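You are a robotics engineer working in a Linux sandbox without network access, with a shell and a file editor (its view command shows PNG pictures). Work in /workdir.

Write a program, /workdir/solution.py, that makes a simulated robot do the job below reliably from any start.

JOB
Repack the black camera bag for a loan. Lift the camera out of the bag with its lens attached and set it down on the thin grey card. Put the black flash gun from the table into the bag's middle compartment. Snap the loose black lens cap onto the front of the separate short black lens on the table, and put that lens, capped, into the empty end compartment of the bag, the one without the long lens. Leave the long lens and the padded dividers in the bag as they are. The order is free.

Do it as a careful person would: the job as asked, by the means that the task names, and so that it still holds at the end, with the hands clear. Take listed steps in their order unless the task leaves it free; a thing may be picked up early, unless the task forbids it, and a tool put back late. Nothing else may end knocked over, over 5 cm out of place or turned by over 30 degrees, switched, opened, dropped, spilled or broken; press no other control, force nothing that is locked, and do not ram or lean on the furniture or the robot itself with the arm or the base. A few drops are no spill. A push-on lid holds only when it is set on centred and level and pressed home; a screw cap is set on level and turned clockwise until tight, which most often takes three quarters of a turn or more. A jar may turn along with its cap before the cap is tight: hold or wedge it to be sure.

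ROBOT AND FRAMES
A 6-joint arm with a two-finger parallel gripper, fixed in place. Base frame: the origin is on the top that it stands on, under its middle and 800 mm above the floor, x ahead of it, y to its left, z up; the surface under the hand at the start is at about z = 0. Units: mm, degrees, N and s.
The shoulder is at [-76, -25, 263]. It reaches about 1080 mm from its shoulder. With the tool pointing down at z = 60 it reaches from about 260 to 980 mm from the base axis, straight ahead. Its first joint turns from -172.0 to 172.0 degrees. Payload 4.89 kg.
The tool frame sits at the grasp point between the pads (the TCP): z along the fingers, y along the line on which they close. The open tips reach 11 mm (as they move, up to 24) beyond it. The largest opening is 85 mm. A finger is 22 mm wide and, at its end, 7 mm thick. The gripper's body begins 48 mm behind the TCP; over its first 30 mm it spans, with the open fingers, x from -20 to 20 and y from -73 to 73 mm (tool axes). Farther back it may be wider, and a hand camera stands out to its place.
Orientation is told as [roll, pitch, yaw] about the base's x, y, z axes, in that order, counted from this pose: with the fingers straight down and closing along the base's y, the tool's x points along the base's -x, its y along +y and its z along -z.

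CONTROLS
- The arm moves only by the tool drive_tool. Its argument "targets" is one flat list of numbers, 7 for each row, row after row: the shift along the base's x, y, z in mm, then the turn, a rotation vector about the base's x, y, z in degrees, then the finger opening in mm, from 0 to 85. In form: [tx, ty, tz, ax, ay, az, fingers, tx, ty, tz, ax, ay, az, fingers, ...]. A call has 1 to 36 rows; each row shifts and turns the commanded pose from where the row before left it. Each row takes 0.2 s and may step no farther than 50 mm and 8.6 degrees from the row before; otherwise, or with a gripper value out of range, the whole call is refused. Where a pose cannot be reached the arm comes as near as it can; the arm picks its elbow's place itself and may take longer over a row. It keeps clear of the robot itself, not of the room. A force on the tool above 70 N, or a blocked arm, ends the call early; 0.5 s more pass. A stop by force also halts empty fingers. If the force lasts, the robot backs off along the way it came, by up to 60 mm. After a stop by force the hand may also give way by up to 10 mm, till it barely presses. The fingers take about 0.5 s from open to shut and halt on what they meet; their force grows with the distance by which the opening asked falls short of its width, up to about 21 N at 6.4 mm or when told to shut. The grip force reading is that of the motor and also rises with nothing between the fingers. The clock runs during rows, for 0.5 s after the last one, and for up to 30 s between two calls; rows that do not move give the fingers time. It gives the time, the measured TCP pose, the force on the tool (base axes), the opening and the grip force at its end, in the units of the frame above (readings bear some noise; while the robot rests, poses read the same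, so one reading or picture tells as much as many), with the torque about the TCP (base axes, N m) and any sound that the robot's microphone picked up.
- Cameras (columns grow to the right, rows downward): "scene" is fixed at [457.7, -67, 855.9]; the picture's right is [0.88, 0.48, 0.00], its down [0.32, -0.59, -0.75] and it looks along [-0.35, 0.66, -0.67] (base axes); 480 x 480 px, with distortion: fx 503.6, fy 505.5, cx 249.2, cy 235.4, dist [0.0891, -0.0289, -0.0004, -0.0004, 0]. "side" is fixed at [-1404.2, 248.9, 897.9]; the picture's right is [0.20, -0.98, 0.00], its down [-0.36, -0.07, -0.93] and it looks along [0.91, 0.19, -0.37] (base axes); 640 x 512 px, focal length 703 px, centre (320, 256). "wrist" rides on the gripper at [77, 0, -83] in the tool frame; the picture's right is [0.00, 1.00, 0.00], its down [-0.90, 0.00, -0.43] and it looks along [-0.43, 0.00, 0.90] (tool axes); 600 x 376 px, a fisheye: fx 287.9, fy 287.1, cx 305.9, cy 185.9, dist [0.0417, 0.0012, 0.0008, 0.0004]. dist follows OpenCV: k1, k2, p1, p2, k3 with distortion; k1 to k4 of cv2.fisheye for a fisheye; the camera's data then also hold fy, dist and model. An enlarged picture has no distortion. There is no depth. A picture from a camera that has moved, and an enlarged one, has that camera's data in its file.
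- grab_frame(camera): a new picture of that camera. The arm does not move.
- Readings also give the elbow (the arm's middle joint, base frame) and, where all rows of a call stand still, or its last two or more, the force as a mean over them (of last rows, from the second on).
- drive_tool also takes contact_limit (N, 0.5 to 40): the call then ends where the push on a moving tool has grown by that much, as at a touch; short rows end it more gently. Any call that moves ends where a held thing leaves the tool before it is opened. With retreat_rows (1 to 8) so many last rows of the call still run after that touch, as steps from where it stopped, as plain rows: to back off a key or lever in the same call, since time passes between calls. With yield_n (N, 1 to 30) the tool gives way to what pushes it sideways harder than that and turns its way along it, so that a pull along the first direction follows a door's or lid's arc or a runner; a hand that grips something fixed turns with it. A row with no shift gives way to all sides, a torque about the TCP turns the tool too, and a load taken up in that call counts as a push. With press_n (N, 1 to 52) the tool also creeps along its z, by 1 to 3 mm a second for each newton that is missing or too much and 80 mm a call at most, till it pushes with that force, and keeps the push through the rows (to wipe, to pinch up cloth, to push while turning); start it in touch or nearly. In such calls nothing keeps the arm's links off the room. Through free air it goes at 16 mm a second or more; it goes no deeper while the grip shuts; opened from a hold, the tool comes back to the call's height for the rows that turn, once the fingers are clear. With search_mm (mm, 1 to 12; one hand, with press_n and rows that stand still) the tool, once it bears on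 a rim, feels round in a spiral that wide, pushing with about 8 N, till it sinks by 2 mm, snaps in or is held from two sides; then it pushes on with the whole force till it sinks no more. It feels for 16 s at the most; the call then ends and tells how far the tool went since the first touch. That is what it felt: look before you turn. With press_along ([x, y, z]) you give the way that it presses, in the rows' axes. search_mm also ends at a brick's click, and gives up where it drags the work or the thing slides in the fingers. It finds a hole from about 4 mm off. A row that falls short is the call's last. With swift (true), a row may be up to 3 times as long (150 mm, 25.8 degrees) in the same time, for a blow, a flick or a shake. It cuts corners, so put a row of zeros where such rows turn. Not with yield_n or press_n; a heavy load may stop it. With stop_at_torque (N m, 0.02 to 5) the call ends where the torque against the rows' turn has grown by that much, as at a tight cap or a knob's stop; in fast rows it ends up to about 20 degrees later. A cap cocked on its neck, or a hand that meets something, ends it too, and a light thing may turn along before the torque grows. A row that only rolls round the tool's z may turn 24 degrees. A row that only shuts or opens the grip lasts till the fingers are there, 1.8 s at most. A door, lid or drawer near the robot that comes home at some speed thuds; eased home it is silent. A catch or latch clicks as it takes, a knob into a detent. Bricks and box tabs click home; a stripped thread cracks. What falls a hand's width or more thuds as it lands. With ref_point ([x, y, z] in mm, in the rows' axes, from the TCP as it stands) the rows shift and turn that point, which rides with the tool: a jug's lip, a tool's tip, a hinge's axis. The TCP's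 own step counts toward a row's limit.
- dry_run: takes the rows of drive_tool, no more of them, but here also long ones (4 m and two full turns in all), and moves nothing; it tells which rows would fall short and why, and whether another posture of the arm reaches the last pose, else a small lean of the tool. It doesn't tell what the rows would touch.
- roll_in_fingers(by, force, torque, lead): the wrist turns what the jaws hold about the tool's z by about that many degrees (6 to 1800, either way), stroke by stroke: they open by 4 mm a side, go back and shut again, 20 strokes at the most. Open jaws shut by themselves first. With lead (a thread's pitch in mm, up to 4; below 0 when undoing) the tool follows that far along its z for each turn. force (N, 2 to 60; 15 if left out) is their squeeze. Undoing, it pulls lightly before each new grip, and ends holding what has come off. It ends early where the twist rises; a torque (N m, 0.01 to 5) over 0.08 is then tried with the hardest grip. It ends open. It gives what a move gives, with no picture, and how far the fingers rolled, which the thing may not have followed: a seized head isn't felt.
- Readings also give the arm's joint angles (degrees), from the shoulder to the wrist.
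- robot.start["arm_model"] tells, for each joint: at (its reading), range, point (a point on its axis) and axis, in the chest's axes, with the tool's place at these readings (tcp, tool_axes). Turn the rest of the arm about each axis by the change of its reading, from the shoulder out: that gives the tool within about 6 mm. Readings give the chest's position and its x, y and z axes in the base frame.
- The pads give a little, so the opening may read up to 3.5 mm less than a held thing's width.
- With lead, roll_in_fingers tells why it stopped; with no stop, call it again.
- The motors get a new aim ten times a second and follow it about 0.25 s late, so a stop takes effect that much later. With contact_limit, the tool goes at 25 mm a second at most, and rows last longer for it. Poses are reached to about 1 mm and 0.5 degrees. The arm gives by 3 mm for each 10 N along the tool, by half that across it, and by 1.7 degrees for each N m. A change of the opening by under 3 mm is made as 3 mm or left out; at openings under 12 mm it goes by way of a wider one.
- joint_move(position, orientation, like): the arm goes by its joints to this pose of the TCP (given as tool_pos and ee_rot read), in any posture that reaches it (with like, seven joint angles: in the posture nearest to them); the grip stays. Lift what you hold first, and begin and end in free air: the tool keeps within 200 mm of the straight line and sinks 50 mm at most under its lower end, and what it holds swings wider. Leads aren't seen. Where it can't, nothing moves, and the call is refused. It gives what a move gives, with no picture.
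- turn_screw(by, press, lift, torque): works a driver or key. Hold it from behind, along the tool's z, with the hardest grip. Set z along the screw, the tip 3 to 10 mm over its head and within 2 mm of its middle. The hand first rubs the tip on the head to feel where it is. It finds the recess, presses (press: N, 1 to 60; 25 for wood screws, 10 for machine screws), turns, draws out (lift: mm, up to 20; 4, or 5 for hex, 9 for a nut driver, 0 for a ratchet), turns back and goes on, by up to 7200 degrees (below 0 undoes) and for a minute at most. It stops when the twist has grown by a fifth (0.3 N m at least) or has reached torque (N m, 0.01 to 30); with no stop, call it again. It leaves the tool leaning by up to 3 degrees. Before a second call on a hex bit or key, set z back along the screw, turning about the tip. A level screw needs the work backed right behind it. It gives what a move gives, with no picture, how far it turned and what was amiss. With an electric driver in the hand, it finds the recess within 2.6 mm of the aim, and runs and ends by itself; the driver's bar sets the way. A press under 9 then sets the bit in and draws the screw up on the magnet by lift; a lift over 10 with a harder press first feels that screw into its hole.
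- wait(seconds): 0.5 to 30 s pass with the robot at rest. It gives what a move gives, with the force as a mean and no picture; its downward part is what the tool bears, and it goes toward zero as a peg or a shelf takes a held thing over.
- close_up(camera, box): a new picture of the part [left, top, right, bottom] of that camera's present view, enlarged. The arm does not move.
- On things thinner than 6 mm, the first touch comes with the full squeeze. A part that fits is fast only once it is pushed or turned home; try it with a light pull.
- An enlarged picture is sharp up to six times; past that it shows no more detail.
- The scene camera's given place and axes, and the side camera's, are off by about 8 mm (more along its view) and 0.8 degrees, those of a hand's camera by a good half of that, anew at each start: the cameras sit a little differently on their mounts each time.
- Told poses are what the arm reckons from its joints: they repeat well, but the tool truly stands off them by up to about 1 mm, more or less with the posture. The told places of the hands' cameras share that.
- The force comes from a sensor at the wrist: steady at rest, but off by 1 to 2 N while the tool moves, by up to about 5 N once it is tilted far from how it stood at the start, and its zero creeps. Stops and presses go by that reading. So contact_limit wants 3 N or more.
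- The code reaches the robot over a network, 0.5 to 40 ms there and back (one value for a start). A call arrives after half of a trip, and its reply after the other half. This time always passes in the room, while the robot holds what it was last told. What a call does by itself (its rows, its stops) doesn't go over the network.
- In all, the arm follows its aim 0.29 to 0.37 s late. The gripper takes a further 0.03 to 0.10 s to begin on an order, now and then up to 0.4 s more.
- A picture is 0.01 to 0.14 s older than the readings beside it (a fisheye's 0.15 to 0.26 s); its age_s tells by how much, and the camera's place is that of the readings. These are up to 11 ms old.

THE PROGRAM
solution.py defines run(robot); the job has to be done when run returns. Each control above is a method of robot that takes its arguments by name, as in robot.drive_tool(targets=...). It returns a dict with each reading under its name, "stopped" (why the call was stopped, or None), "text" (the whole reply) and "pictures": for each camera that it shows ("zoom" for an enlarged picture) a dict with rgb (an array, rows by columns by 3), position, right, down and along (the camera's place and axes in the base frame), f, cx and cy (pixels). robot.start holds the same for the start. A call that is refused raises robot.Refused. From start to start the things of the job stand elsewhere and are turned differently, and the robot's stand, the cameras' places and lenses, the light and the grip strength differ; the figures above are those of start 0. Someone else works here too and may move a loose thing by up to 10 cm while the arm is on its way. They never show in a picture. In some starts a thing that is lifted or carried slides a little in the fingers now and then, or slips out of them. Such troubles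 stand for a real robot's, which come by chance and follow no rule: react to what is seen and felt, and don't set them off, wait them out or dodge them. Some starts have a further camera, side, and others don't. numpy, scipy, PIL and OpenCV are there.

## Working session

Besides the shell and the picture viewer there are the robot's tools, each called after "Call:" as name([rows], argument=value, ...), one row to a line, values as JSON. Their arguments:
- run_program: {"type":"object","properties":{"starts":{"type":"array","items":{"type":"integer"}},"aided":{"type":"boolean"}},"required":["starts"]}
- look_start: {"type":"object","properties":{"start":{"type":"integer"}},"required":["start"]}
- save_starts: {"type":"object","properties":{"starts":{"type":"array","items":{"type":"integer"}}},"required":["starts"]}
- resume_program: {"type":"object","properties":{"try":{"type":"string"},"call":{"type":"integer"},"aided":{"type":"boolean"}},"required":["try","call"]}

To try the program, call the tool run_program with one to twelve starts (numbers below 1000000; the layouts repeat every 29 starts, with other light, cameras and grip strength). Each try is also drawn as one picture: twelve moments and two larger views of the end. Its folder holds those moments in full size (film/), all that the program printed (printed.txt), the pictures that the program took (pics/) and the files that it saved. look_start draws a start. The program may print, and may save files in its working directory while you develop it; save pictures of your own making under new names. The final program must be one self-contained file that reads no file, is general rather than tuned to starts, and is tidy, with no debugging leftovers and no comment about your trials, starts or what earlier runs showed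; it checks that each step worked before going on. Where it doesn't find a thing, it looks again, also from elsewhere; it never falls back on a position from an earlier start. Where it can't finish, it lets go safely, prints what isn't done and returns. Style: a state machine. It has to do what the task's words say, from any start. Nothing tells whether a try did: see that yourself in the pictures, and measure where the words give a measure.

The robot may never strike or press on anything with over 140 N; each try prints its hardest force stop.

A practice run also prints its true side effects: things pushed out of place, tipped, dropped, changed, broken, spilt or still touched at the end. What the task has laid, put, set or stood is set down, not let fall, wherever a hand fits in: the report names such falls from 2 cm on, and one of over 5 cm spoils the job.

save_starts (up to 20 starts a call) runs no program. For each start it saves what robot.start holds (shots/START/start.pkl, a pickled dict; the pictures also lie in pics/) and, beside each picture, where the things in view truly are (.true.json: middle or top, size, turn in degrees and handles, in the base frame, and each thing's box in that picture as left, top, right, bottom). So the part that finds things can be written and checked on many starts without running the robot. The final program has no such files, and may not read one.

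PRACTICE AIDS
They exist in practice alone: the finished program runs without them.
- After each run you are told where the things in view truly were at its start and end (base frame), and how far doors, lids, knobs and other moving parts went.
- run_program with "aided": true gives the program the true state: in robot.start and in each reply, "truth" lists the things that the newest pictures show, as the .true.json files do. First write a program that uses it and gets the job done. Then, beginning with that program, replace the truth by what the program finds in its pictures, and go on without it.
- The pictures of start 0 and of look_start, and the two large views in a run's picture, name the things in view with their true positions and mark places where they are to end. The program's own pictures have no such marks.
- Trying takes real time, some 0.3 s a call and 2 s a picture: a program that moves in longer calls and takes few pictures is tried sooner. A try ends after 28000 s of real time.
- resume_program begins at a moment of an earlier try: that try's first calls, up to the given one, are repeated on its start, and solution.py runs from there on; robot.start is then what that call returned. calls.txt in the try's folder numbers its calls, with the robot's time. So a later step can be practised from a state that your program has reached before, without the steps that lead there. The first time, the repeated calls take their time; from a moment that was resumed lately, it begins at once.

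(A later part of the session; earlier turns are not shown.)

```bash
cd /workdir; ls; ls dev; wc -l dev/main.py; sed -n 1,420p dev/main.py
```

```text
dev
pics
runs
shots
solution.py
start0
bagplan.npy
cloud.npy
cloud2.npy
cloud3.npy
d1.py
d2.py
e1.py
e2.py
e3.py
e4.py
e5.py
e6.py
e7.py
e8.py
geo.py
last_solution.py
lib.py
lib2.py
main.py
main_v1.py
ml.py
mont.py
mounts.pkl
p1.py
p2.py
plan.txt
replay.py
resume_tail.py
t1.py
t2.py
t3.py
t4.py
t5.py
t6.py
t7.py
t8.py
t9.py
tail.py
tb.py
tc.py
tf.py
tg.py
th.py
to.py
tp.py
tr.py
ts.py
tv.sh
views.pkl
1153 dev/main.py
"""Repack a camera bag: cap onto the short lens, camera onto the grey card, lens and flash gun into the bag.

Everything is found with the wrist camera, by fitting the things' outlines against the white table and a
plan of the bag to its inside. The camera's mounting error is solved for from those same sightings.

A pose of the hand is [x, y, z, yaw, lean]; a positive lean tips the fingers toward the wrist camera's side.
A place of a thing is [x, y, z, yaw]. Units are mm, degrees and N.
"""
import math
from collections import namedtuple
from enum import Enum, auto

import cv2
import numpy as np
from scipy import ndimage
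from scipy.optimize import least_squares, minimize
from scipy.spatial.transform import Rotation


class Setback(Exception):
    """A step didn't work out."""


# ---------------------------------------------------------------- geometry

def spin(angle):
    c, s = math.cos(math.radians(angle)), math.sin(math.radians(angle))
    return np.array([[c, -s, 0.0], [s, c, 0.0], [0.0, 0.0, 1.0]])


def placed(points, place):
    """Points of a thing's own frame in the base frame."""
    return np.asarray(points, float) @ spin(place[3]).T + place[:3]


def nearest_turn(angle, reference):
    return reference + (angle - reference + 180) % 360 - 180


def apart(a, b):
    return math.hypot(a[0] - b[0], a[1] - b[1])


def over(place, z):
    return np.array([place[0], place[1], z], float)


def block(xs, ys, zs, bevel=0.0):
    corners = np.array([(x, y, z) for x in xs for y in ys for z in zs], float)
    inward = np.sign(corners.mean(0) - corners) * bevel
    return np.vstack([corners + inward * (1 - axis) for axis in np.eye(3)])


def drum(radius, bottom, top):
    angles = np.linspace(0, 2 * math.pi, 48, endpoint=False)
    return np.array([(radius * math.cos(a), radius * math.sin(a), z) for a in angles for z in (bottom, top)])


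# ---------------------------------------------------------------- the things

# parts: convex pieces; tones: brightness relative to the table; girth: range of the largest circle
# inside its silhouette; yaws: headings from which a fit is started.
Shape = namedtuple('Shape', 'name parts tones girth yaws')
DARK, GREY = (0.0, 0.33), (0.3, 0.75)
LENS_HEIGHT, CAP_HEIGHT, CAP_WIDTH = 84, 5, 60
CAP = Shape('lens cap', [drum(30.1, 0, 4)], DARK, (20, 42), [0])
CAP_LABEL = ((-14, 14), (-14, 14), 4)  # a level patch: x, y, height
LENS = Shape('short lens', [drum(30.2, 60, LENS_HEIGHT), drum(33.2, 31, 64), drum(29.5, 6, 40)], DARK, (22, 55), [0])
CAPPED_LENS = LENS._replace(parts=[drum(30.2, 60, LENS_HEIGHT + 4), *LENS.parts[1:]])
FLASH = Shape('flash gun', [block((-40, 20), (-19, 19), (0, 60), 3.5), block((26, 75), (-15, 15), (4, 56), 3.5),
                            block((-44, 48), (-13, 13), (8, 52), 1)], DARK, (14, 55), range(0, 360, 30))
CARD = Shape('grey card', [block((-90, 90), (-65, 65), (0, 2))], GREY, (40, 80), range(0, 180, 30))

# The bag's frame: origin under the middle compartment, x toward the back wall, y toward the long lens.
# BAG_PLAN is its inside as seen from BAG_VIEWPOINT, dark to light, drawn at the height of the dividers'
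# tops; rows run along x and columns along y.
BAG_PLAN = np.array([[' .:+#'.index(mark) for mark in row] for row in (
    '....:+::.     :++:...............:##: .:###',
    '....::..    .:+:. ............... .##...+##',
    '+::.....    ::...::::+++++++:::... :#+...##',
    '#:..... .   ...:+++#########++:.    :#: ..#',
    ':....      .:++++:::::::::::...      +#....',
    '....  .  .:++::............: .       .++...',
    '..   .  .:::....   ..     .+:.        .#: .',
    '.. .   .::...::      ...  :#+.         :+..',
    '      ..... .##   ......  +##.        ..:: ',
    '            .##. ......  .:##.  ....  ...:.',
    '            .##:  .      .:##.        ..:.:',
    '            .##:  ...   ..:##.        ..:..',
    '             ##:    . ....:##:       ...:. ',
    '             ##+         .:##+       ..::. ',
    '.            ###.        .:##+       ..:+: ',
    '.            +##.        .:###      ...:+. ',
    '.            :##:        .:###       ..:+. ',
    '.            .##:        .:###.      .::+. ',
    '.            .##+  ..    .:+##.     ..::+. ',
    '.             ##+ ..:.   .:+##.     ..:::. ',
    '.             +##  ..     :+##.     ...::. ',
    '.             :#:         .:#+       ..::. ',
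    '.              :           .:.       ...:. ',
    ':.     ....:...........::. .:.:::.......:. ',
    ':::...::::::::..::.... .::...:::::::::.... ',
    '.::+:++++++++:::::.     .:+::::++++++++::. ',
    ' ..:++++++++++++++:      :+++++########+:. ',
    '. ..:++++++++++++++      :###########+::.  ',
    '..  .::+:+++++++#++.     .##########++:.   ',
)], np.float32)
PLAN_CELL, DIVIDER_TOP = 8, 142
BAG_VIEWPOINT = (10, -25, 470)
BAG_OUTLINE = [(-152, -5), (-137, 96), (-92, 168), (27, 215), (120, 215), (171, 99), (171, -11), (105, -251),
               (48, -260), (-70, -245), (-115, -180)]
BAG_HEIGHT = 300
END_COMPARTMENT = ((-15, 45), (-145, -90), 100)  # the patches that the lens and the flash gun cover
MIDDLE_COMPARTMENT = ((-45, 55), (-25, 25), 70)
CAMERA_DOT = np.array([-13, 13.5, 133])  # the orange dot on the camera's grip

# Poses of the hand in the bag's frame. The grip on the camera ends above the keys on its back.
CAMERA_GRIP = np.array([-38.5, 0, 132.5, -90, 0])
CAMERA_WAY_OUT = [(-40, 0, 265, -90, 0), (-55, -25, 350, -90, 3), (-75, -45, 368, -90, 3)]
LENS_WAY_IN = [(18, -92, 345, -66, -3), (20, -88, 300, -66, -12), (26, -90, 205, -72, -21),
               (28, -94, 160, -77, -22), (19, -107, 122, -71, -16), (14, -111, 104, -72, -14)]
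FLASH_WAY_IN = [(0, -22, 335, 4, 0), (6, -8, 260, 4, -10), (12, -2.5, 160, 4, -12)]

# A load in the hand: how far it hangs below the TCP, the range of its width, and its points in the tool frame.
Load = namedtuple('Load', 'name hang widths points')
HELD_CAP = Load(CAP.name, 20, (57, 63), None)
HELD_LENS = Load(LENS.name, 80, (58, 70), None)
HELD_FLASH = Load(FLASH.name, 100, (34, 42), None)
HELD_CAMERA = Load('camera', 122, (59, 71), block((-48, 46), (-40, 105), (-5, 122)))
HELD_CAMERA_DOT = (-13.5, 25.5, 123)  # once it is set down, from the point under the hand


# ---------------------------------------------------------------- the arm

FINGERS_DOWN = np.diag([-1.0, 1.0, -1.0])
BASE_AXIS, SHOULDER_HEIGHT = np.array([60.0, 0.0]), 263
WRIST_CAMERA = np.array([77.0, 0.0, -83.0])
OPEN, SHUT = 85.0, 0.0
# The hand as balls in the tool frame: x, y, z, radius.
HAND_BALLS = np.array([(0, 38, 5, 18), (0, -38, 5, 18), (0, 52, -45, 24), (0, -52, -45, 24),
                       (80, 0, -97, 22), (-40, 0, -100, 20), (0, 0, -150, 45), (0, 0, -242, 55)], float)


def hand_axes(yaw, lean):
    return Rotation.from_euler('ZY', [yaw, lean], degrees=True).as_matrix() @ FINGERS_DOWN


def hand_pose(point, yaw, lean, offset=(0, 0, 0)):
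    """The pose that brings a point of the tool frame (offset) to a point of the base frame."""
    return np.array([*(np.asarray(point[:3], float) - hand_axes(yaw, lean) @ offset), yaw, lean])


def raised(pose, rise):
    return pose + np.array([0, 0, rise, 0, 0])


def backed_off(pose, distance):
    return hand_pose(pose, pose[3], pose[4], (0, 0, distance))


def tip_length(opening):
    """How far the finger tips reach beyond the TCP."""
    return math.sqrt(57.5 ** 2 - (opening / 2 - 5.7) ** 2) - 33


def bearing(point):
    return math.degrees(math.atan2(point[1] - BASE_AXIS[1], point[0] - BASE_AXIS[0]))


def round_base(start, goal):
    """Poses from one to another, on an arc round the robot's base where a straight line would cut it close."""
    count = 2 + int(abs(bearing(goal) - bearing(start)) / 50)
    way = np.linspace(start, goal, count)
    polar = np.linspace(*((bearing(pose), apart(pose, BASE_AXIS)) for pose in (start, goal)), count)
    way[:, :2] = [BASE_AXIS + radius * spin(angle)[:2, 0] for angle, radius in polar]
    return way


# amiss: too far (1), too near (-1) or in reach (0); roll: the last joint's angle; height: that of the forearm's end.
Posture = namedtuple('Posture', 'amiss roll height')


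def posture(pose):
    side, _, along = hand_axes(pose[3], pose[4]).T
    wrist = pose[:3] - 242 * along - (*BASE_AXIS, SHOULDER_HEIGHT)
    swing = math.atan2(wrist[1], wrist[0]) - math.asin(134 / max(math.hypot(*wrist[:2]), 134))
    outward, across = spin(math.degrees(swing)).T[:2]
    link = np.cross(across, along)
    link /= np.linalg.norm(link)
    out, up = (wrist + 100 * link) @ outward, wrist[2] + 100 * link[2]
    span = math.hypot(out, up)
    roll = math.degrees(math.atan2(np.cross(link, side) @ along, side @ link))
    upper_arm = math.atan2(up, out) + math.acos(min(1.0, (425 ** 2 + span ** 2 - 392 ** 2) / (850 * span)))
    amiss = 1 if span > 810 else -1 if out < 160 or math.degrees(upper_arm) > 103 else 0
    return Posture(amiss, nearest_turn(roll, math.degrees(swing) - pose[3]), SHOULDER_HEIGHT + up)


def reachable(pose):
    amiss, roll, height = posture(pose)
    return not amiss and abs(roll) < 171 and height > 130


def into_reach(pose):
    """The pose, shifted toward or away from the base until the arm reaches it."""
    pose = np.array(pose, float)
    outward = spin(bearing(pose))[:2, 0]
    for _ in range(150):
        amiss = posture(pose).amiss
        if not amiss:
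            break
        pose[:2] -= 2 * amiss * outward
    return pose


def unwound(pose):
    """The same pose with the yaw that keeps the last joint in its range."""
    pose = np.array(pose, float)
    for _ in range(2):
        roll = posture(pose).roll
        pose[3] += roll - np.clip(nearest_turn(roll, 0), -170, 170)
    return pose


class Arm:
    """Moves the hand along straight lines and watches what it holds."""

    def __init__(self, robot):
        self.robot = robot
        self.reply = robot.start
        self.opening = OPEN
        self.load = None
        self.lost = None
        self.heard = ''
        self.resync()

    @property
    def tcp(self):
        return np.array(self.reply['tool_pos'], float)

    @property
    def tool(self):
        return Rotation.from_euler('xyz', self.reply['ee_rot'], degrees=True).as_matrix() @ FINGERS_DOWN

    @property
    def gap(self):
        return float(np.clip(self.reply['opening'], SHUT, OPEN))

    def resync(self):
        """Take the measured pose as the commanded one."""
        self.axes = self.tool
        yaw, lean, _ = Rotation.from_matrix(self.axes @ FINGERS_DOWN).as_euler('ZYX', degrees=True)
        joints = self.reply['joint angles']
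        self.pose = np.array([*self.tcp, nearest_turn(yaw, joints[0] - joints[-1]), lean])

    def drive(self, poses, **options):
        """One row for each pose. False if a touch or a force ended the move."""
        rows = []
        for pose in poses:
            axes = hand_axes(pose[3], pose[4])
            turn = Rotation.from_matrix(axes @ self.axes.T).as_rotvec(degrees=True)
            rows.append([*(pose[:3] - self.pose[:3]), *turn, self.opening])
            self.pose, self.axes = np.array(pose, float), axes
        for first in range(0, len(rows), 36):
            self.reply = self.robot.drive_tool(targets=np.ravel(rows[first:first + 36]).tolist(), **options)
            lines = self.reply['text'].split('\n')
            self.heard += ' '.join(line for line in lines if line.startswith('heard'))
            short = 'out of reach' in self.reply['text']
            if self.reply['stopped'] or short:
                self.resync()
            if self.load and not self.load.widths[0] < self.gap < self.load.widths[1]:
                self.lost, self.load = (self.load.name, self.tcp), None
                raise Setback(f'the {self.lost[0]} slipped out of the fingers')
            if short:
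                raise Setback('a pose was out of reach')
            if self.reply['stopped']:
                return False
        return True

    def line(self, poses, pace):
        steps, start = [], self.pose
        for pose in poses:
            change = pose - start
            count = math.ceil(max(np.linalg.norm(change[:3]) / pace, math.hypot(*change[3:]) / min(7, pace / 2), 0.5))
            steps += [start + change * (i + 1) / count for i in range(count)]
            start = pose
        return steps

    def move(self, *poses, pace=None):
        """Through free air, bending the way where it would leave the arm's reach."""
        steps = [into_reach(step) for step in self.line(poses, pace or (35 if self.load else 40))]
        if not self.drive(self.line(steps, 45) + steps[-1:] * 2):
            raise Setback('the hand ran into something')
        self.resync()

    def feel(self, *poses, force, pace=5):
        """Slowly, as far as the first touch. True if there was one."""
        return not self.drive(self.line(poses, pace), contact_limit=force)

    def rest(self):
        self.drive([self.pose] * 2)

    def fingers(self, opening):
        self.opening, self.load = opening, None
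        self.rest()

    def grip(self, load):
        self.fingers(SHUT)
        if not load.widths[0] < self.gap < load.widths[1]:
            raise Setback(f'the fingers missed the {load.name}')
        self.load = load

    def press(self, force):
        self.drive([self.pose] * 5, press_n=force)


# ---------------------------------------------------------------- seeing

class View:
    """A picture of the wrist camera. mount is that camera's error: a shift and a turn in its own axes."""

    def __init__(self, picture, mount, arm):
        self.picture, self.mount = picture, mount
        self.origin = np.array(picture['position'], float)
        self.axes = np.column_stack([picture[key] for key in ('right', 'down', 'along')])
        light = np.asarray(picture['rgb'], np.float32).mean(2) ** 2
        grey = np.sqrt(cv2.GaussianBlur(light, (0, 0), 0.6))
        self.tone = grey / np.percentile(grey, 90)
        self.free = np.zeros(grey.shape, np.uint8)
        self.free[3:-3, 3:-3] = 1
        half, tip = arm.gap / 2, tip_length(arm.gap)
        profile = ((half - 4, tip + 4), (half + 16, tip + 4), (half + 38, tip - 50), (76, -70), (10, -66),
                   (half - 4, tip - 45))
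        screens = [np.array([(x, side * y, z) for x in (-17, 17) for y, z in profile]) for side in (-1, 1)]
        if arm.load and arm.load.points is not None:
            screens.append(arm.load.points)
        for points in screens:
            pixels = self.project(points @ arm.tool.T + arm.tcp)
            cv2.fillConvexPoly(self.free, cv2.convexHull(pixels.astype(np.int32)), 0)

    def camera(self, mount=None):
        mount = self.mount if mount is None else mount
        turn = Rotation.from_rotvec(mount[3:], degrees=True).as_matrix()
        return self.origin + self.axes @ mount[:3], self.axes @ turn

    def local(self, points):
        origin, axes = self.camera()
        return (np.asarray(points, float) - origin) @ axes

    def at_height(self, ray, z, mount=None):
        """Where a ray, given in the camera's axes, comes to a height."""
        origin, axes = self.camera(mount)
        ray = axes @ ray
        return origin + ray * (z - origin[2]) / ray[2]

    def flat(self, points):
        """Points as a camera without distortion would show them."""
        q = self.local(points)
        return (300 * q[:, :2] / np.maximum(q[:, 2:], 1)).astype(np.float32)

    def project(self, points):
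        picture, q = self.picture, self.local(points)
        if picture.get('model') == 'fisheye':
            radius = np.hypot(q[..., 0], q[..., 1]) + 1e-9
            angle = np.arctan2(radius, q[..., 2])
            scale = angle * np.polyval([*picture['dist'][3::-1], 1], angle ** 2) / radius
        else:
            scale = 1 / np.maximum(q[..., 2], 1)
        focal = picture['f'], picture.get('fy', picture['f'])
        return q[..., :2] * scale[..., None] * focal + (picture['cx'], picture['cy'])

    def sample(self, pixels):
        """The brightness at these pixels, and whether the hand leaves them free."""
        maps = pixels[..., 0].astype(np.float32), pixels[..., 1].astype(np.float32)
        return cv2.remap(self.tone, *maps, cv2.INTER_LINEAR), cv2.remap(self.free, *maps, cv2.INTER_NEAREST) > 0

    def plan(self, z, half, cell, yaw=0):
        """The picture laid onto a level grid under the camera."""
        steps = np.arange(-half, half + cell / 2, cell)
        grid = np.stack(np.broadcast_arrays(steps[:, None], steps[None, :], 0.0), -1)
        grid = placed(grid, np.array([*self.origin[:2], z, yaw]))
        return (grid, *self.sample(self.project(grid)))


def outline(view, shape, place):
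    """Points of the shape that lie on its silhouette, with their pixels and outward normals."""
    hulls = []
    for part in shape.parts:
        flat = view.flat(placed(part, place))
        order = cv2.convexHull(flat, returnPoints=False)[:, 0]
        hulls.append((part[order], flat[order]))
    points, ahead = [], []
    for corners, hull in hulls:
        ring = np.vstack([corners, corners[:1]])
        run = np.r_[0, np.cumsum(np.linalg.norm(np.diff(ring, axis=0), axis=1))]
        at = np.arange(1.0, run[-1] - 1, 3.0)
        here, there = (np.column_stack([np.interp(s, run, axis) for axis in ring.T]) for s in (at, at + 0.3))
        bare = [all(other is hull or cv2.pointPolygonTest(other, spot, False) < 0 for _, other in hulls)
                for spot in view.flat(placed(here, place)).tolist()]
        points.append(here[bare])
        ahead.append(there[bare])
    points = np.vstack(points)
    pixels = view.project(placed(points, place))
    along = view.project(placed(np.vstack(ahead), place)) - pixels
    return points, pixels, along[:, ::-1] * (1, -1) / (np.linalg.norm(along, axis=1, keepdims=True) + 1e-9)


def find_edges(view, shape, place, span):
    """Steps from the thing's tone to a lighter one, within span pixels of its expected silhouette.

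    Returns the shape's points that have one, the steps' pixels and normals, the share of the silhouette
    that is in view, and the share of that which lies right on a step.
    """
    points, pixels, normals = outline(view, shape, place)
    steps = np.arange(-span - 3, span + 3.25, 0.5)
    tone, free = view.sample(pixels[:, None] + steps[:, None] * normals[:, None])
    inner, outer = np.minimum(tone[:, :-12], tone[:, 2:-10]), np.minimum(tone[:, 10:-2], tone[:, 12:])
    likely = (inner > shape.tones[0] - 0.05) & (inner < shape.tones[1] + 0.1) & (outer > np.maximum(0.38, 1.2 * inner))
    rise = (tone[:, 8:-4] - tone[:, 4:-8]) * (likely & free[:, :-12] & free[:, 12:])
    best = np.argmax(rise * (1 - 0.3 * np.abs(steps[6:-6]) / span), axis=1)
    rows, near = np.arange(len(points))[:, None], best[:, None] + np.arange(2, 11)
```

```bash
cd /workdir; sed -n 420,800p dev/main.py
```

```text
    rows, near = np.arange(len(points))[:, None], best[:, None] + np.arange(2, 11)
    slope = np.maximum(tone[rows, near + 1] ** 2 - tone[rows, near - 1] ** 2, 0) ** 2
    offset = (slope * steps[near]).sum(1) / (slope.sum(1) + 1e-9)
    found = rise.max(1) > 0.06
    visible = free[:, span * 2:-span * 2].all(1)
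    slack = max(1.3, 0.8 * view.picture['f'] / np.linalg.norm(view.local(place[:3])))
    support = np.sum(found & visible & (np.abs(offset) < slack)) / max(visible.sum(), 1)
    return points[found], (pixels + offset[:, None] * normals)[found], normals[found], visible.mean(), support


Fit = namedtuple('Fit', 'place visible support')


def fit(view, shape, place):
    """Slide, raise and turn the shape until its silhouette lies on the picture's edges."""
    place = np.array(place, float)
    level, leeway = place[2], 12 + 0.02 * np.linalg.norm(view.local(place[:3]))
    nudges = np.eye(4 if len(shape.yaws) > 1 else 3, 4)
    for span, stiffness in ((10, 100), (10, 100), (6, 0.02), (4, 0.02), (3, 0.02), (3, 0.02)):
        points, pixels, normals, visible, _ = find_edges(view, shape, place, span)
        if len(points) < 10 or abs(place[2] - level) > leeway:
            return Fit(place, visible, 0.0)
        error, *nudged = (((view.project(placed(points, place + nudge)) - pixels) * normals).sum(1)
                          for nudge in (0, *nudges))
        slopes = (np.array(nudged) - error).T
        spring = stiffness * nudges[:, 2]
        change = np.zeros(len(nudges))
        for _ in range(4):
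            weighted = slopes.T / (1 + ((error + slopes @ change) / (0.3 * span)) ** 2)
            change = -np.linalg.solve(weighted @ slopes + np.diag(spring + 0.02),
                                      weighted @ error + spring * (place[2] - level))
        place += change @ nudges
    return Fit(place, *find_edges(view, shape, place, 3)[3:])


def fit_capped_lens(view, place):
    """The best fit of the lens with the cap lying on it, and how far the cap juts out along the fit's yaw."""
    fits = [(fit(view, CAPPED_LENS, place), 0)]
    for overhang in (3, 6, 9, 12, 15, 18, 22) if fits[0][0].support < 0.8 else ():
        shape = LENS._replace(parts=[*LENS.parts, CAP.parts[0] + (overhang, 0, LENS_HEIGHT)], yaws=range(0, 360, 45))
        fits += [(fit(view, shape, (*place[:3], yaw)), overhang) for yaw in shape.yaws]
    return max(fits, key=lambda pair: pair[0].support)


def top_of(shape):
    return max(part[:, 2].max() for part in shape.parts)


def blobs(view, shape):
    """Middles of the patches on the white table that have about the shape's tone and size."""
    cell = 4
    grid, tone, free = view.plan(top_of(shape) / 2, 800, cell)
    labels, count = ndimage.label(ndimage.binary_opening(free & (tone > 0.7), iterations=2))
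    if not count:
        return []
    sizes = np.bincount(labels.ravel())[1:]
    white = np.isin(labels, 1 + np.flatnonzero(sizes > 0.15 * sizes.max())).astype(np.uint8)
    table = cv2.fillConvexPoly(np.zeros_like(white), cv2.convexHull(cv2.findNonZero(white)), 1) > 0
    patches = table & free & (tone > shape.tones[0]) & (tone < shape.tones[1])
    depth = cell * ndimage.distance_transform_edt(ndimage.binary_closing(patches, iterations=2))
    smooth = ndimage.gaussian_filter(depth, 1.5)
    peaks = (smooth == ndimage.maximum_filter(smooth, 9)) & (depth > shape.girth[0]) & (depth < shape.girth[1])
    return [point for point in grid[peaks] if 250 < apart(point, BASE_AXIS) < 1120]


def has_tone(view, shape, place):
    """Whether the inside of the silhouette is mostly as dark as the thing."""
    _, pixels, _ = outline(view, shape, place)
    middle = pixels.mean(0)
    tone, free = view.sample(middle + (pixels - middle) * np.array([0.3, 0.55, 0.8])[:, None, None])
    return free.any() and np.mean((tone[free] > shape.tones[0]) & (tone[free] < shape.tones[1] + 0.07)) > 0.65


def detect(view, shape):
    """The best fit of the thing anywhere in the picture, or None."""
    fits = [fit(view, shape, (x, y, 0, yaw)) for x, y, _ in blobs(view, shape) for yaw in shape.yaws]
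    fits = [f for f in fits if f.visible * f.support > 0.66 and has_tone(view, shape, f.place)]
    return max(fits, key=lambda f: f.visible * f.support, default=None)


def match_bag(view):
    """The bag's place at which its plan is most like the picture, and that likeness (up to 1)."""
    best = -1.0, None
    for yaw in range(0, 360, 6):
        grid, tone, free = view.plan(DIVIDER_TOP, 520, PLAN_CELL, yaw)
        tone = np.where(free, np.minimum(tone, 1), 0.3).astype(np.float32)
        scores = cv2.matchTemplate(tone, BAG_PLAN, cv2.TM_CCOEFF_NORMED)
        i, j = np.unravel_index(np.argmax(scores), scores.shape)
        if scores[i, j] > best[0]:
            best = scores[i, j], np.r_[grid[i + BAG_PLAN.shape[0] // 2, j + BAG_PLAN.shape[1] // 2, :2], yaw]
    xs, ys = ((np.arange(3 * n) - (3 * n - 1) / 2) * PLAN_CELL / 3 for n in BAG_PLAN.shape)
    cells = np.stack(np.broadcast_arrays(xs[:, None], ys[None, :], DIVIDER_TOP), -1)

    def unlikeness(guess):
        tone, free = (cv2.resize(layer.astype(np.float32), BAG_PLAN.shape[::-1], interpolation=cv2.INTER_AREA)
                      for layer in view.sample(view.project(placed(cells, np.insert(guess, 2, 0)))))
        seen = free > 0.99
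        return -np.corrcoef(tone[seen], BAG_PLAN[seen])[0, 1] if seen.mean() > 0.4 else 0.0

    simplex = best[1] + np.vstack([np.zeros(3), 3 * np.eye(3)])
    result = minimize(unlikeness, best[1], method='Nelder-Mead',
                      options={'initial_simplex': simplex, 'xatol': 0.1, 'fatol': 1e-3})
    return np.insert(result.x, 2, 0), -result.fun


def orange_dot(view, z):
    """Where the one small orange spot of an enlarged picture lies at this height, or None."""
    rgb = cv2.GaussianBlur(np.asarray(view.picture['rgb'], np.float32), (0, 0), 2)
    warmth = (rgb[..., 0] - rgb[..., 2]) / (rgb.sum(2) + 60)
    warmth -= np.median(warmth)
    labels, _ = ndimage.label(warmth > max(0.12, 0.6 * warmth.max()))
    if warmth.max() < 0.15:
        return None
    rows, columns = np.nonzero(labels == labels.flat[np.argmax(warmth)])
    picture = view.picture
    ray = np.array([columns.mean() - picture['cx'], rows.mean() - picture['cy'], picture['f']])
    return view.at_height(ray, z)


def shows_detail(view, place, patch):
    """Whether a level patch in a thing's frame shows edges or lettering rather than a plain surface."""
    xs, ys, z = patch
    points = np.stack(np.broadcast_arrays(np.arange(*xs, 0.5)[:, None], np.arange(*ys, 0.5)[None, :], z), -1)
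    tone, _ = view.sample(view.project(placed(points, place)))
    detail = cv2.GaussianBlur(tone, (0, 0), 1.5) - cv2.GaussianBlur(tone, (0, 0), 5)
    return np.percentile(np.abs(detail), 97) > 0.14 * np.median(tone)


class Eyes:
    """Keeps track of the things on the table and of the wrist camera's mounting error."""

    def __init__(self, robot, arm):
        self.robot, self.arm = robot, arm
        self.mount = np.zeros(6)
        self.shapes = {shape.name: shape for shape in (CAP, LENS, CARD, FLASH)}
        self.places = {}
        self.last_known = {}
        self.sightings = {}
        self.pairs = []
        self.last = None

    def enlarge(self, view, point, half):
        height, width = view.tone.shape
        u, v = np.clip(view.project(point), half, (width - half, height - half)).astype(int).tolist()
        reply = self.robot.close_up(camera='wrist', box=[u - half, v - half, u + half, v + half])
        return View(reply['pictures']['zoom'], self.mount, self.arm)

    def look(self, wanted=None):
        """Take a picture and note the things in it. The wanted one is forgotten if it isn't seen."""
        view = self.last = View(self.robot.grab_frame(camera='wrist')['pictures']['wrist'], self.mount, self.arm)
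        for name, shape in self.shapes.items():
            if self.arm.load and self.arm.load.name == name:
                continue
            found = fit(view, shape, self.places[name]) if name in self.places else None
            visible, support = (0.3, 0.55) if name == wanted else (0.8, 0.75)
            if not (found and found.visible > visible and found.support > support and has_tone(view, shape, found.place)):
                found = detect(view, shape)
            if found:
                self.note(view, shape, found)
            elif name == wanted:
                self.places.pop(name, None)
        return view

    def note(self, view, shape, found):
        height = 0.7 * top_of(shape)
        ray = view.local(found.place[:3] + (0, 0, height))
        if found.support > 0.8:
            earlier = self.sightings.setdefault(shape.name, [])
            self.pairs += [(other, (view, ray), height) for other in earlier[-4:]]
            earlier.append((view, ray))
            self.calibrate()
        place = np.array([*view.at_height(ray, height)[:2], 0, found.place[3]])
        self.places[shape.name] = self.last_known[shape.name] = place

    def forget(self, name):
        self.places.pop(name, None)
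        self.sightings.pop(name, None)

    def calibrate(self):
        """Find the mounting error at which sightings of one thing agree; a thing that was moved is an outlier."""
        def gaps(mount):
            return np.array([(a.at_height(ray_a, z, mount) - b.at_height(ray_b, z, mount))[:2]
                             / (0.1 + 0.001 * (np.linalg.norm(ray_a) + np.linalg.norm(ray_b)))
                             for (a, ray_a), (b, ray_b), z in self.pairs]).reshape(-1, 2)

        start = gaps(np.zeros(6))
        slopes = np.stack([gaps(nudge) - start for nudge in np.eye(6)], -1)
        prior = np.diag(1 / np.array([5, 5, 6, 0.4, 0.4, 0.4]) ** 2)
        mount = np.zeros(6)
        for scale in (20, 10, 5, 3, 2, 2):
            weights = 1 / (1 + np.sum((start + slopes @ mount) ** 2, 1) / scale ** 2) ** 2
            weighted = slopes * weights[:, None, None]
            mount = -np.linalg.solve(np.einsum('nki,nkj->ij', weighted, slopes) + prior,
                                     np.einsum('nki,nk->i', weighted, start))
        self.mount[:] = mount


# ---------------------------------------------------------------- the job

class State(Enum):
    NEXT_PART = auto()
    SURVEY = auto()
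    PICK_CAP = auto()
    FLIP_CAP = auto()
    SEAT_CAP = auto()
    CHECK_CAP = auto()
    CENTRE_CAP = auto()
    PRESS_CAP = auto()
    LIFT_CAMERA = auto()
    SET_CAMERA = auto()
    CHECK_CAMERA = auto()
    CHECK_LENS = auto()
    PICK_LENS = auto()
    STOW_LENS = auto()
    CHECK_FLASH = auto()
    PICK_FLASH = auto()
    STOW_FLASH = auto()
    FINISH = auto()


# A part of the job: its first state, and the parts that have to be done before it.
Part = namedtuple('Part', 'words first needs')
FINDING = Part('finding the bag', State.SURVEY, ())
CAPPING = Part('snapping the cap onto the short lens', State.PICK_CAP, (FINDING,))
UNPACKING = Part('setting the camera on the grey card', State.LIFT_CAMERA, (FINDING,))
PARTS = [FINDING, CAPPING, UNPACKING,
         Part('putting the capped lens into the end compartment', State.CHECK_LENS, (CAPPING,)),
         Part('putting the flash gun into the middle compartment', State.CHECK_FLASH, (UNPACKING,))]
TRIES = 8
ANY_YAW = [(yaw, 0) for yaw in range(-330, 331, 15)]


class Job:
    def __init__(self, robot):
        self.robot = robot
        self.arm = Arm(robot)
        self.eyes = Eyes(robot, self.arm)
        self.bag = None
        self.camera_out = None
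        self.cap_top = None
        self.overhang = 0
        self.way_up = []
        self.way_back = []
        self.part = None
        self.done = set()
        self.setbacks = dict.fromkeys(PARTS, 0)
        self.lifted = set()

    # -- getting about

    def in_bag(self, *poses):
        """Poses of the bag's frame in the base frame."""
        return [unwound([*placed(pose[:3], self.bag), pose[3] + self.bag[3], pose[4]]) for pose in poses]

    def from_bag(self, point):
        """The level distance of a point from the bag, negative within it."""
        if self.bag is None:
            return 0.0
        corners = placed([(x, y, 0) for x, y in BAG_OUTLINE], self.bag)[:, :2].astype(np.float32)
        return -cv2.pointPolygonTest(corners, (float(point[0]), float(point[1])), True)

    def posts(self, ignore):
        """What stands on the table, as upright posts: x, y, radius, height."""
        places = {name: place for name, place in self.eyes.places.items() if name != ignore}
        posts = []
        if LENS.name in places:
            posts.append((*places[LENS.name][:2], 34, LENS_HEIGHT + CAP_HEIGHT))
        if FLASH.name in places:
            posts += [(x, y, 28, 60) for x, y, _ in placed([(-25, 0, 0), (15, 0, 0), (55, 0, 0)], places[FLASH.name])]
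        if self.camera_out is not None:
            posts += [(x, y, 50, 125) for x, y, _ in placed([(0, 0, 0), (0, 65, 0)], self.camera_out)]
        return posts

    def room(self, pose, ignore):
        """How far the hand and its load stay from the bag and the other things at a pose."""
        balls = HAND_BALLS
        if self.arm.load is HELD_CAMERA:
            balls = np.vstack([balls, (0, 0, 75, 48), (0, 70, 65, 38)])
        least = math.inf
        for centre, radius in zip(balls[:, :3] @ hand_axes(pose[3], pose[4]).T + pose[:3], balls[:, 3]):
            gaps = [(apart(centre, post) - post[2], post[3]) for post in self.posts(ignore)]
            for level, height in gaps + [(self.from_bag(centre), BAG_HEIGHT)]:
                least = min(least, max(level, centre[2] - height) - radius)
        return least

    def travel(self, goal):
        """Up, across and down, no higher than the way calls for."""
        start, load = self.arm.pose, self.arm.load
        way = round_base(start, goal)
        near_bag = min(self.from_bag(pose) for leg in np.linspace(way[:-1], way[1:], 12) for pose in leg) < 125
        tallest = max([post[3] for post in self.posts(load and load.name)], default=0)
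        height = max(start[2], goal[2], tallest + 35 + (load.hang if load else 24))
        if near_bag and (apart(start, goal) > 40 or abs(start[3] - goal[3]) > 10):
            height = max(height, BAG_HEIGHT + 40)
        way[:, 2] = height
        self.arm.move(*way, goal)

    def look_down(self, point, turn, lean=10):
        """Bring the wrist camera to a point, with the hand turned so far from the arm's heading."""
        self.travel(into_reach(hand_pose(point, bearing(point) + turn, lean, WRIST_CAMERA)))

    def sweep(self, heading):
        """Pictures from high over the table, first at this bearing and then farther and farther from it."""
        for offset, radius, turn in ((0, 660, -90), (-25, 660, -90), (25, 660, -90), (0, 520, 90), (-12, 800, -150),
                                     (-55, 640, -90), (55, 640, -90), (-90, 640, -90), (90, 640, -90)):
            angle = np.clip(heading + offset, -145, 160)
            self.look_down((*(BASE_AXIS + radius * spin(angle)[:2, 0]), 600), turn)
            yield self.eyes.look()

    def search(self, shape):
        """Look for a thing where it last was, then from high up and from several sides. True once it is seen."""
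        if shape.name in self.eyes.last_known:
            point = over(self.eyes.last_known[shape.name], 450)
            self.travel(into_reach(unwound(hand_pose(point, self.arm.pose[3], 15, WRIST_CAMERA))))
            self.eyes.look()
        return shape.name in self.eyes.places or any(shape.name in self.eyes.places
                                                     for _ in self.sweep(bearing(self.bag) + 8))

    def choose(self, shape, place, stations, options, least_room=-30):
        """Of the options for working at a thing, the one with the most room and the least turning.

        stations(place, option) gives the poses to look from and to work at. An option's last entry is its own cost.
        """
        merits = {}
        for option in options:
            poses = stations(place, option)
            if all(map(reachable, poses)):
                room = min(self.room(pose, shape.name) for pose in poses)
                if room > least_room:
                    merits[option] = min(room, 35) - 0.03 * abs(poses[0][3] - self.arm.pose[3]) - option[-1]
        if not merits:
            raise Setback(f'the hand cannot get at the {shape.name}')
        return max(merits, key=merits.get)

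    def approach(self, shape, stations, options, **demands):
        """Go to look at a thing from close by. Returns the option that was chosen."""
        for _ in range(4):
            if shape.name not in self.eyes.places and not self.search(shape):
                raise Setback(f'the {shape.name} is nowhere to be seen')
            guess = self.eyes.places[shape.name]
            option = self.choose(shape, guess, stations, options, **demands)
            self.travel(stations(guess, option)[0])
            self.eyes.look(shape.name)
            place = self.eyes.places.get(shape.name)
            if place is not None and apart(place, guess) < 12 and abs(nearest_turn(2 * (place[3] - guess[3]), 0)) < 20:
                return option
        raise Setback(f'the {shape.name} was not where it had been seen')

    def confirm(self, shape):
        """A last look at a thing that the hand is about to touch."""
        before = self.eyes.places[shape.name]
        self.eyes.look(shape.name)
        place = self.eyes.places.get(shape.name)
        if place is None or apart(place, before) > 5:
            raise Setback(f'the {shape.name} is no longer under the hand')
        return place

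    def measure_bag(self, lead):
        """Look into the bag from its viewpoint. Returns that view, or None if no bag is there."""
        for _ in range(4):
            point = placed(BAG_VIEWPOINT, lead)
            self.look_down(point, -145, 25)
            view = self.eyes.look()
            lead, likeness = match_bag(view)
            if likeness < 0.55:
                return None
            if apart(placed(BAG_VIEWPOINT, lead), point) < 8:
                self.bag = lead
                return view if likeness > 0.7 else None
        return None

    def find_bag(self, heading):
        view = None if self.bag is None else self.measure_bag(self.bag)
        if view is not None:
            return view
        for high in self.sweep(heading):
            lead, likeness = match_bag(high)
            view = self.measure_bag(lead) if likeness > 0.52 else None
            if view is not None:
                return view
        raise Setback('the bag is nowhere to be seen')
```

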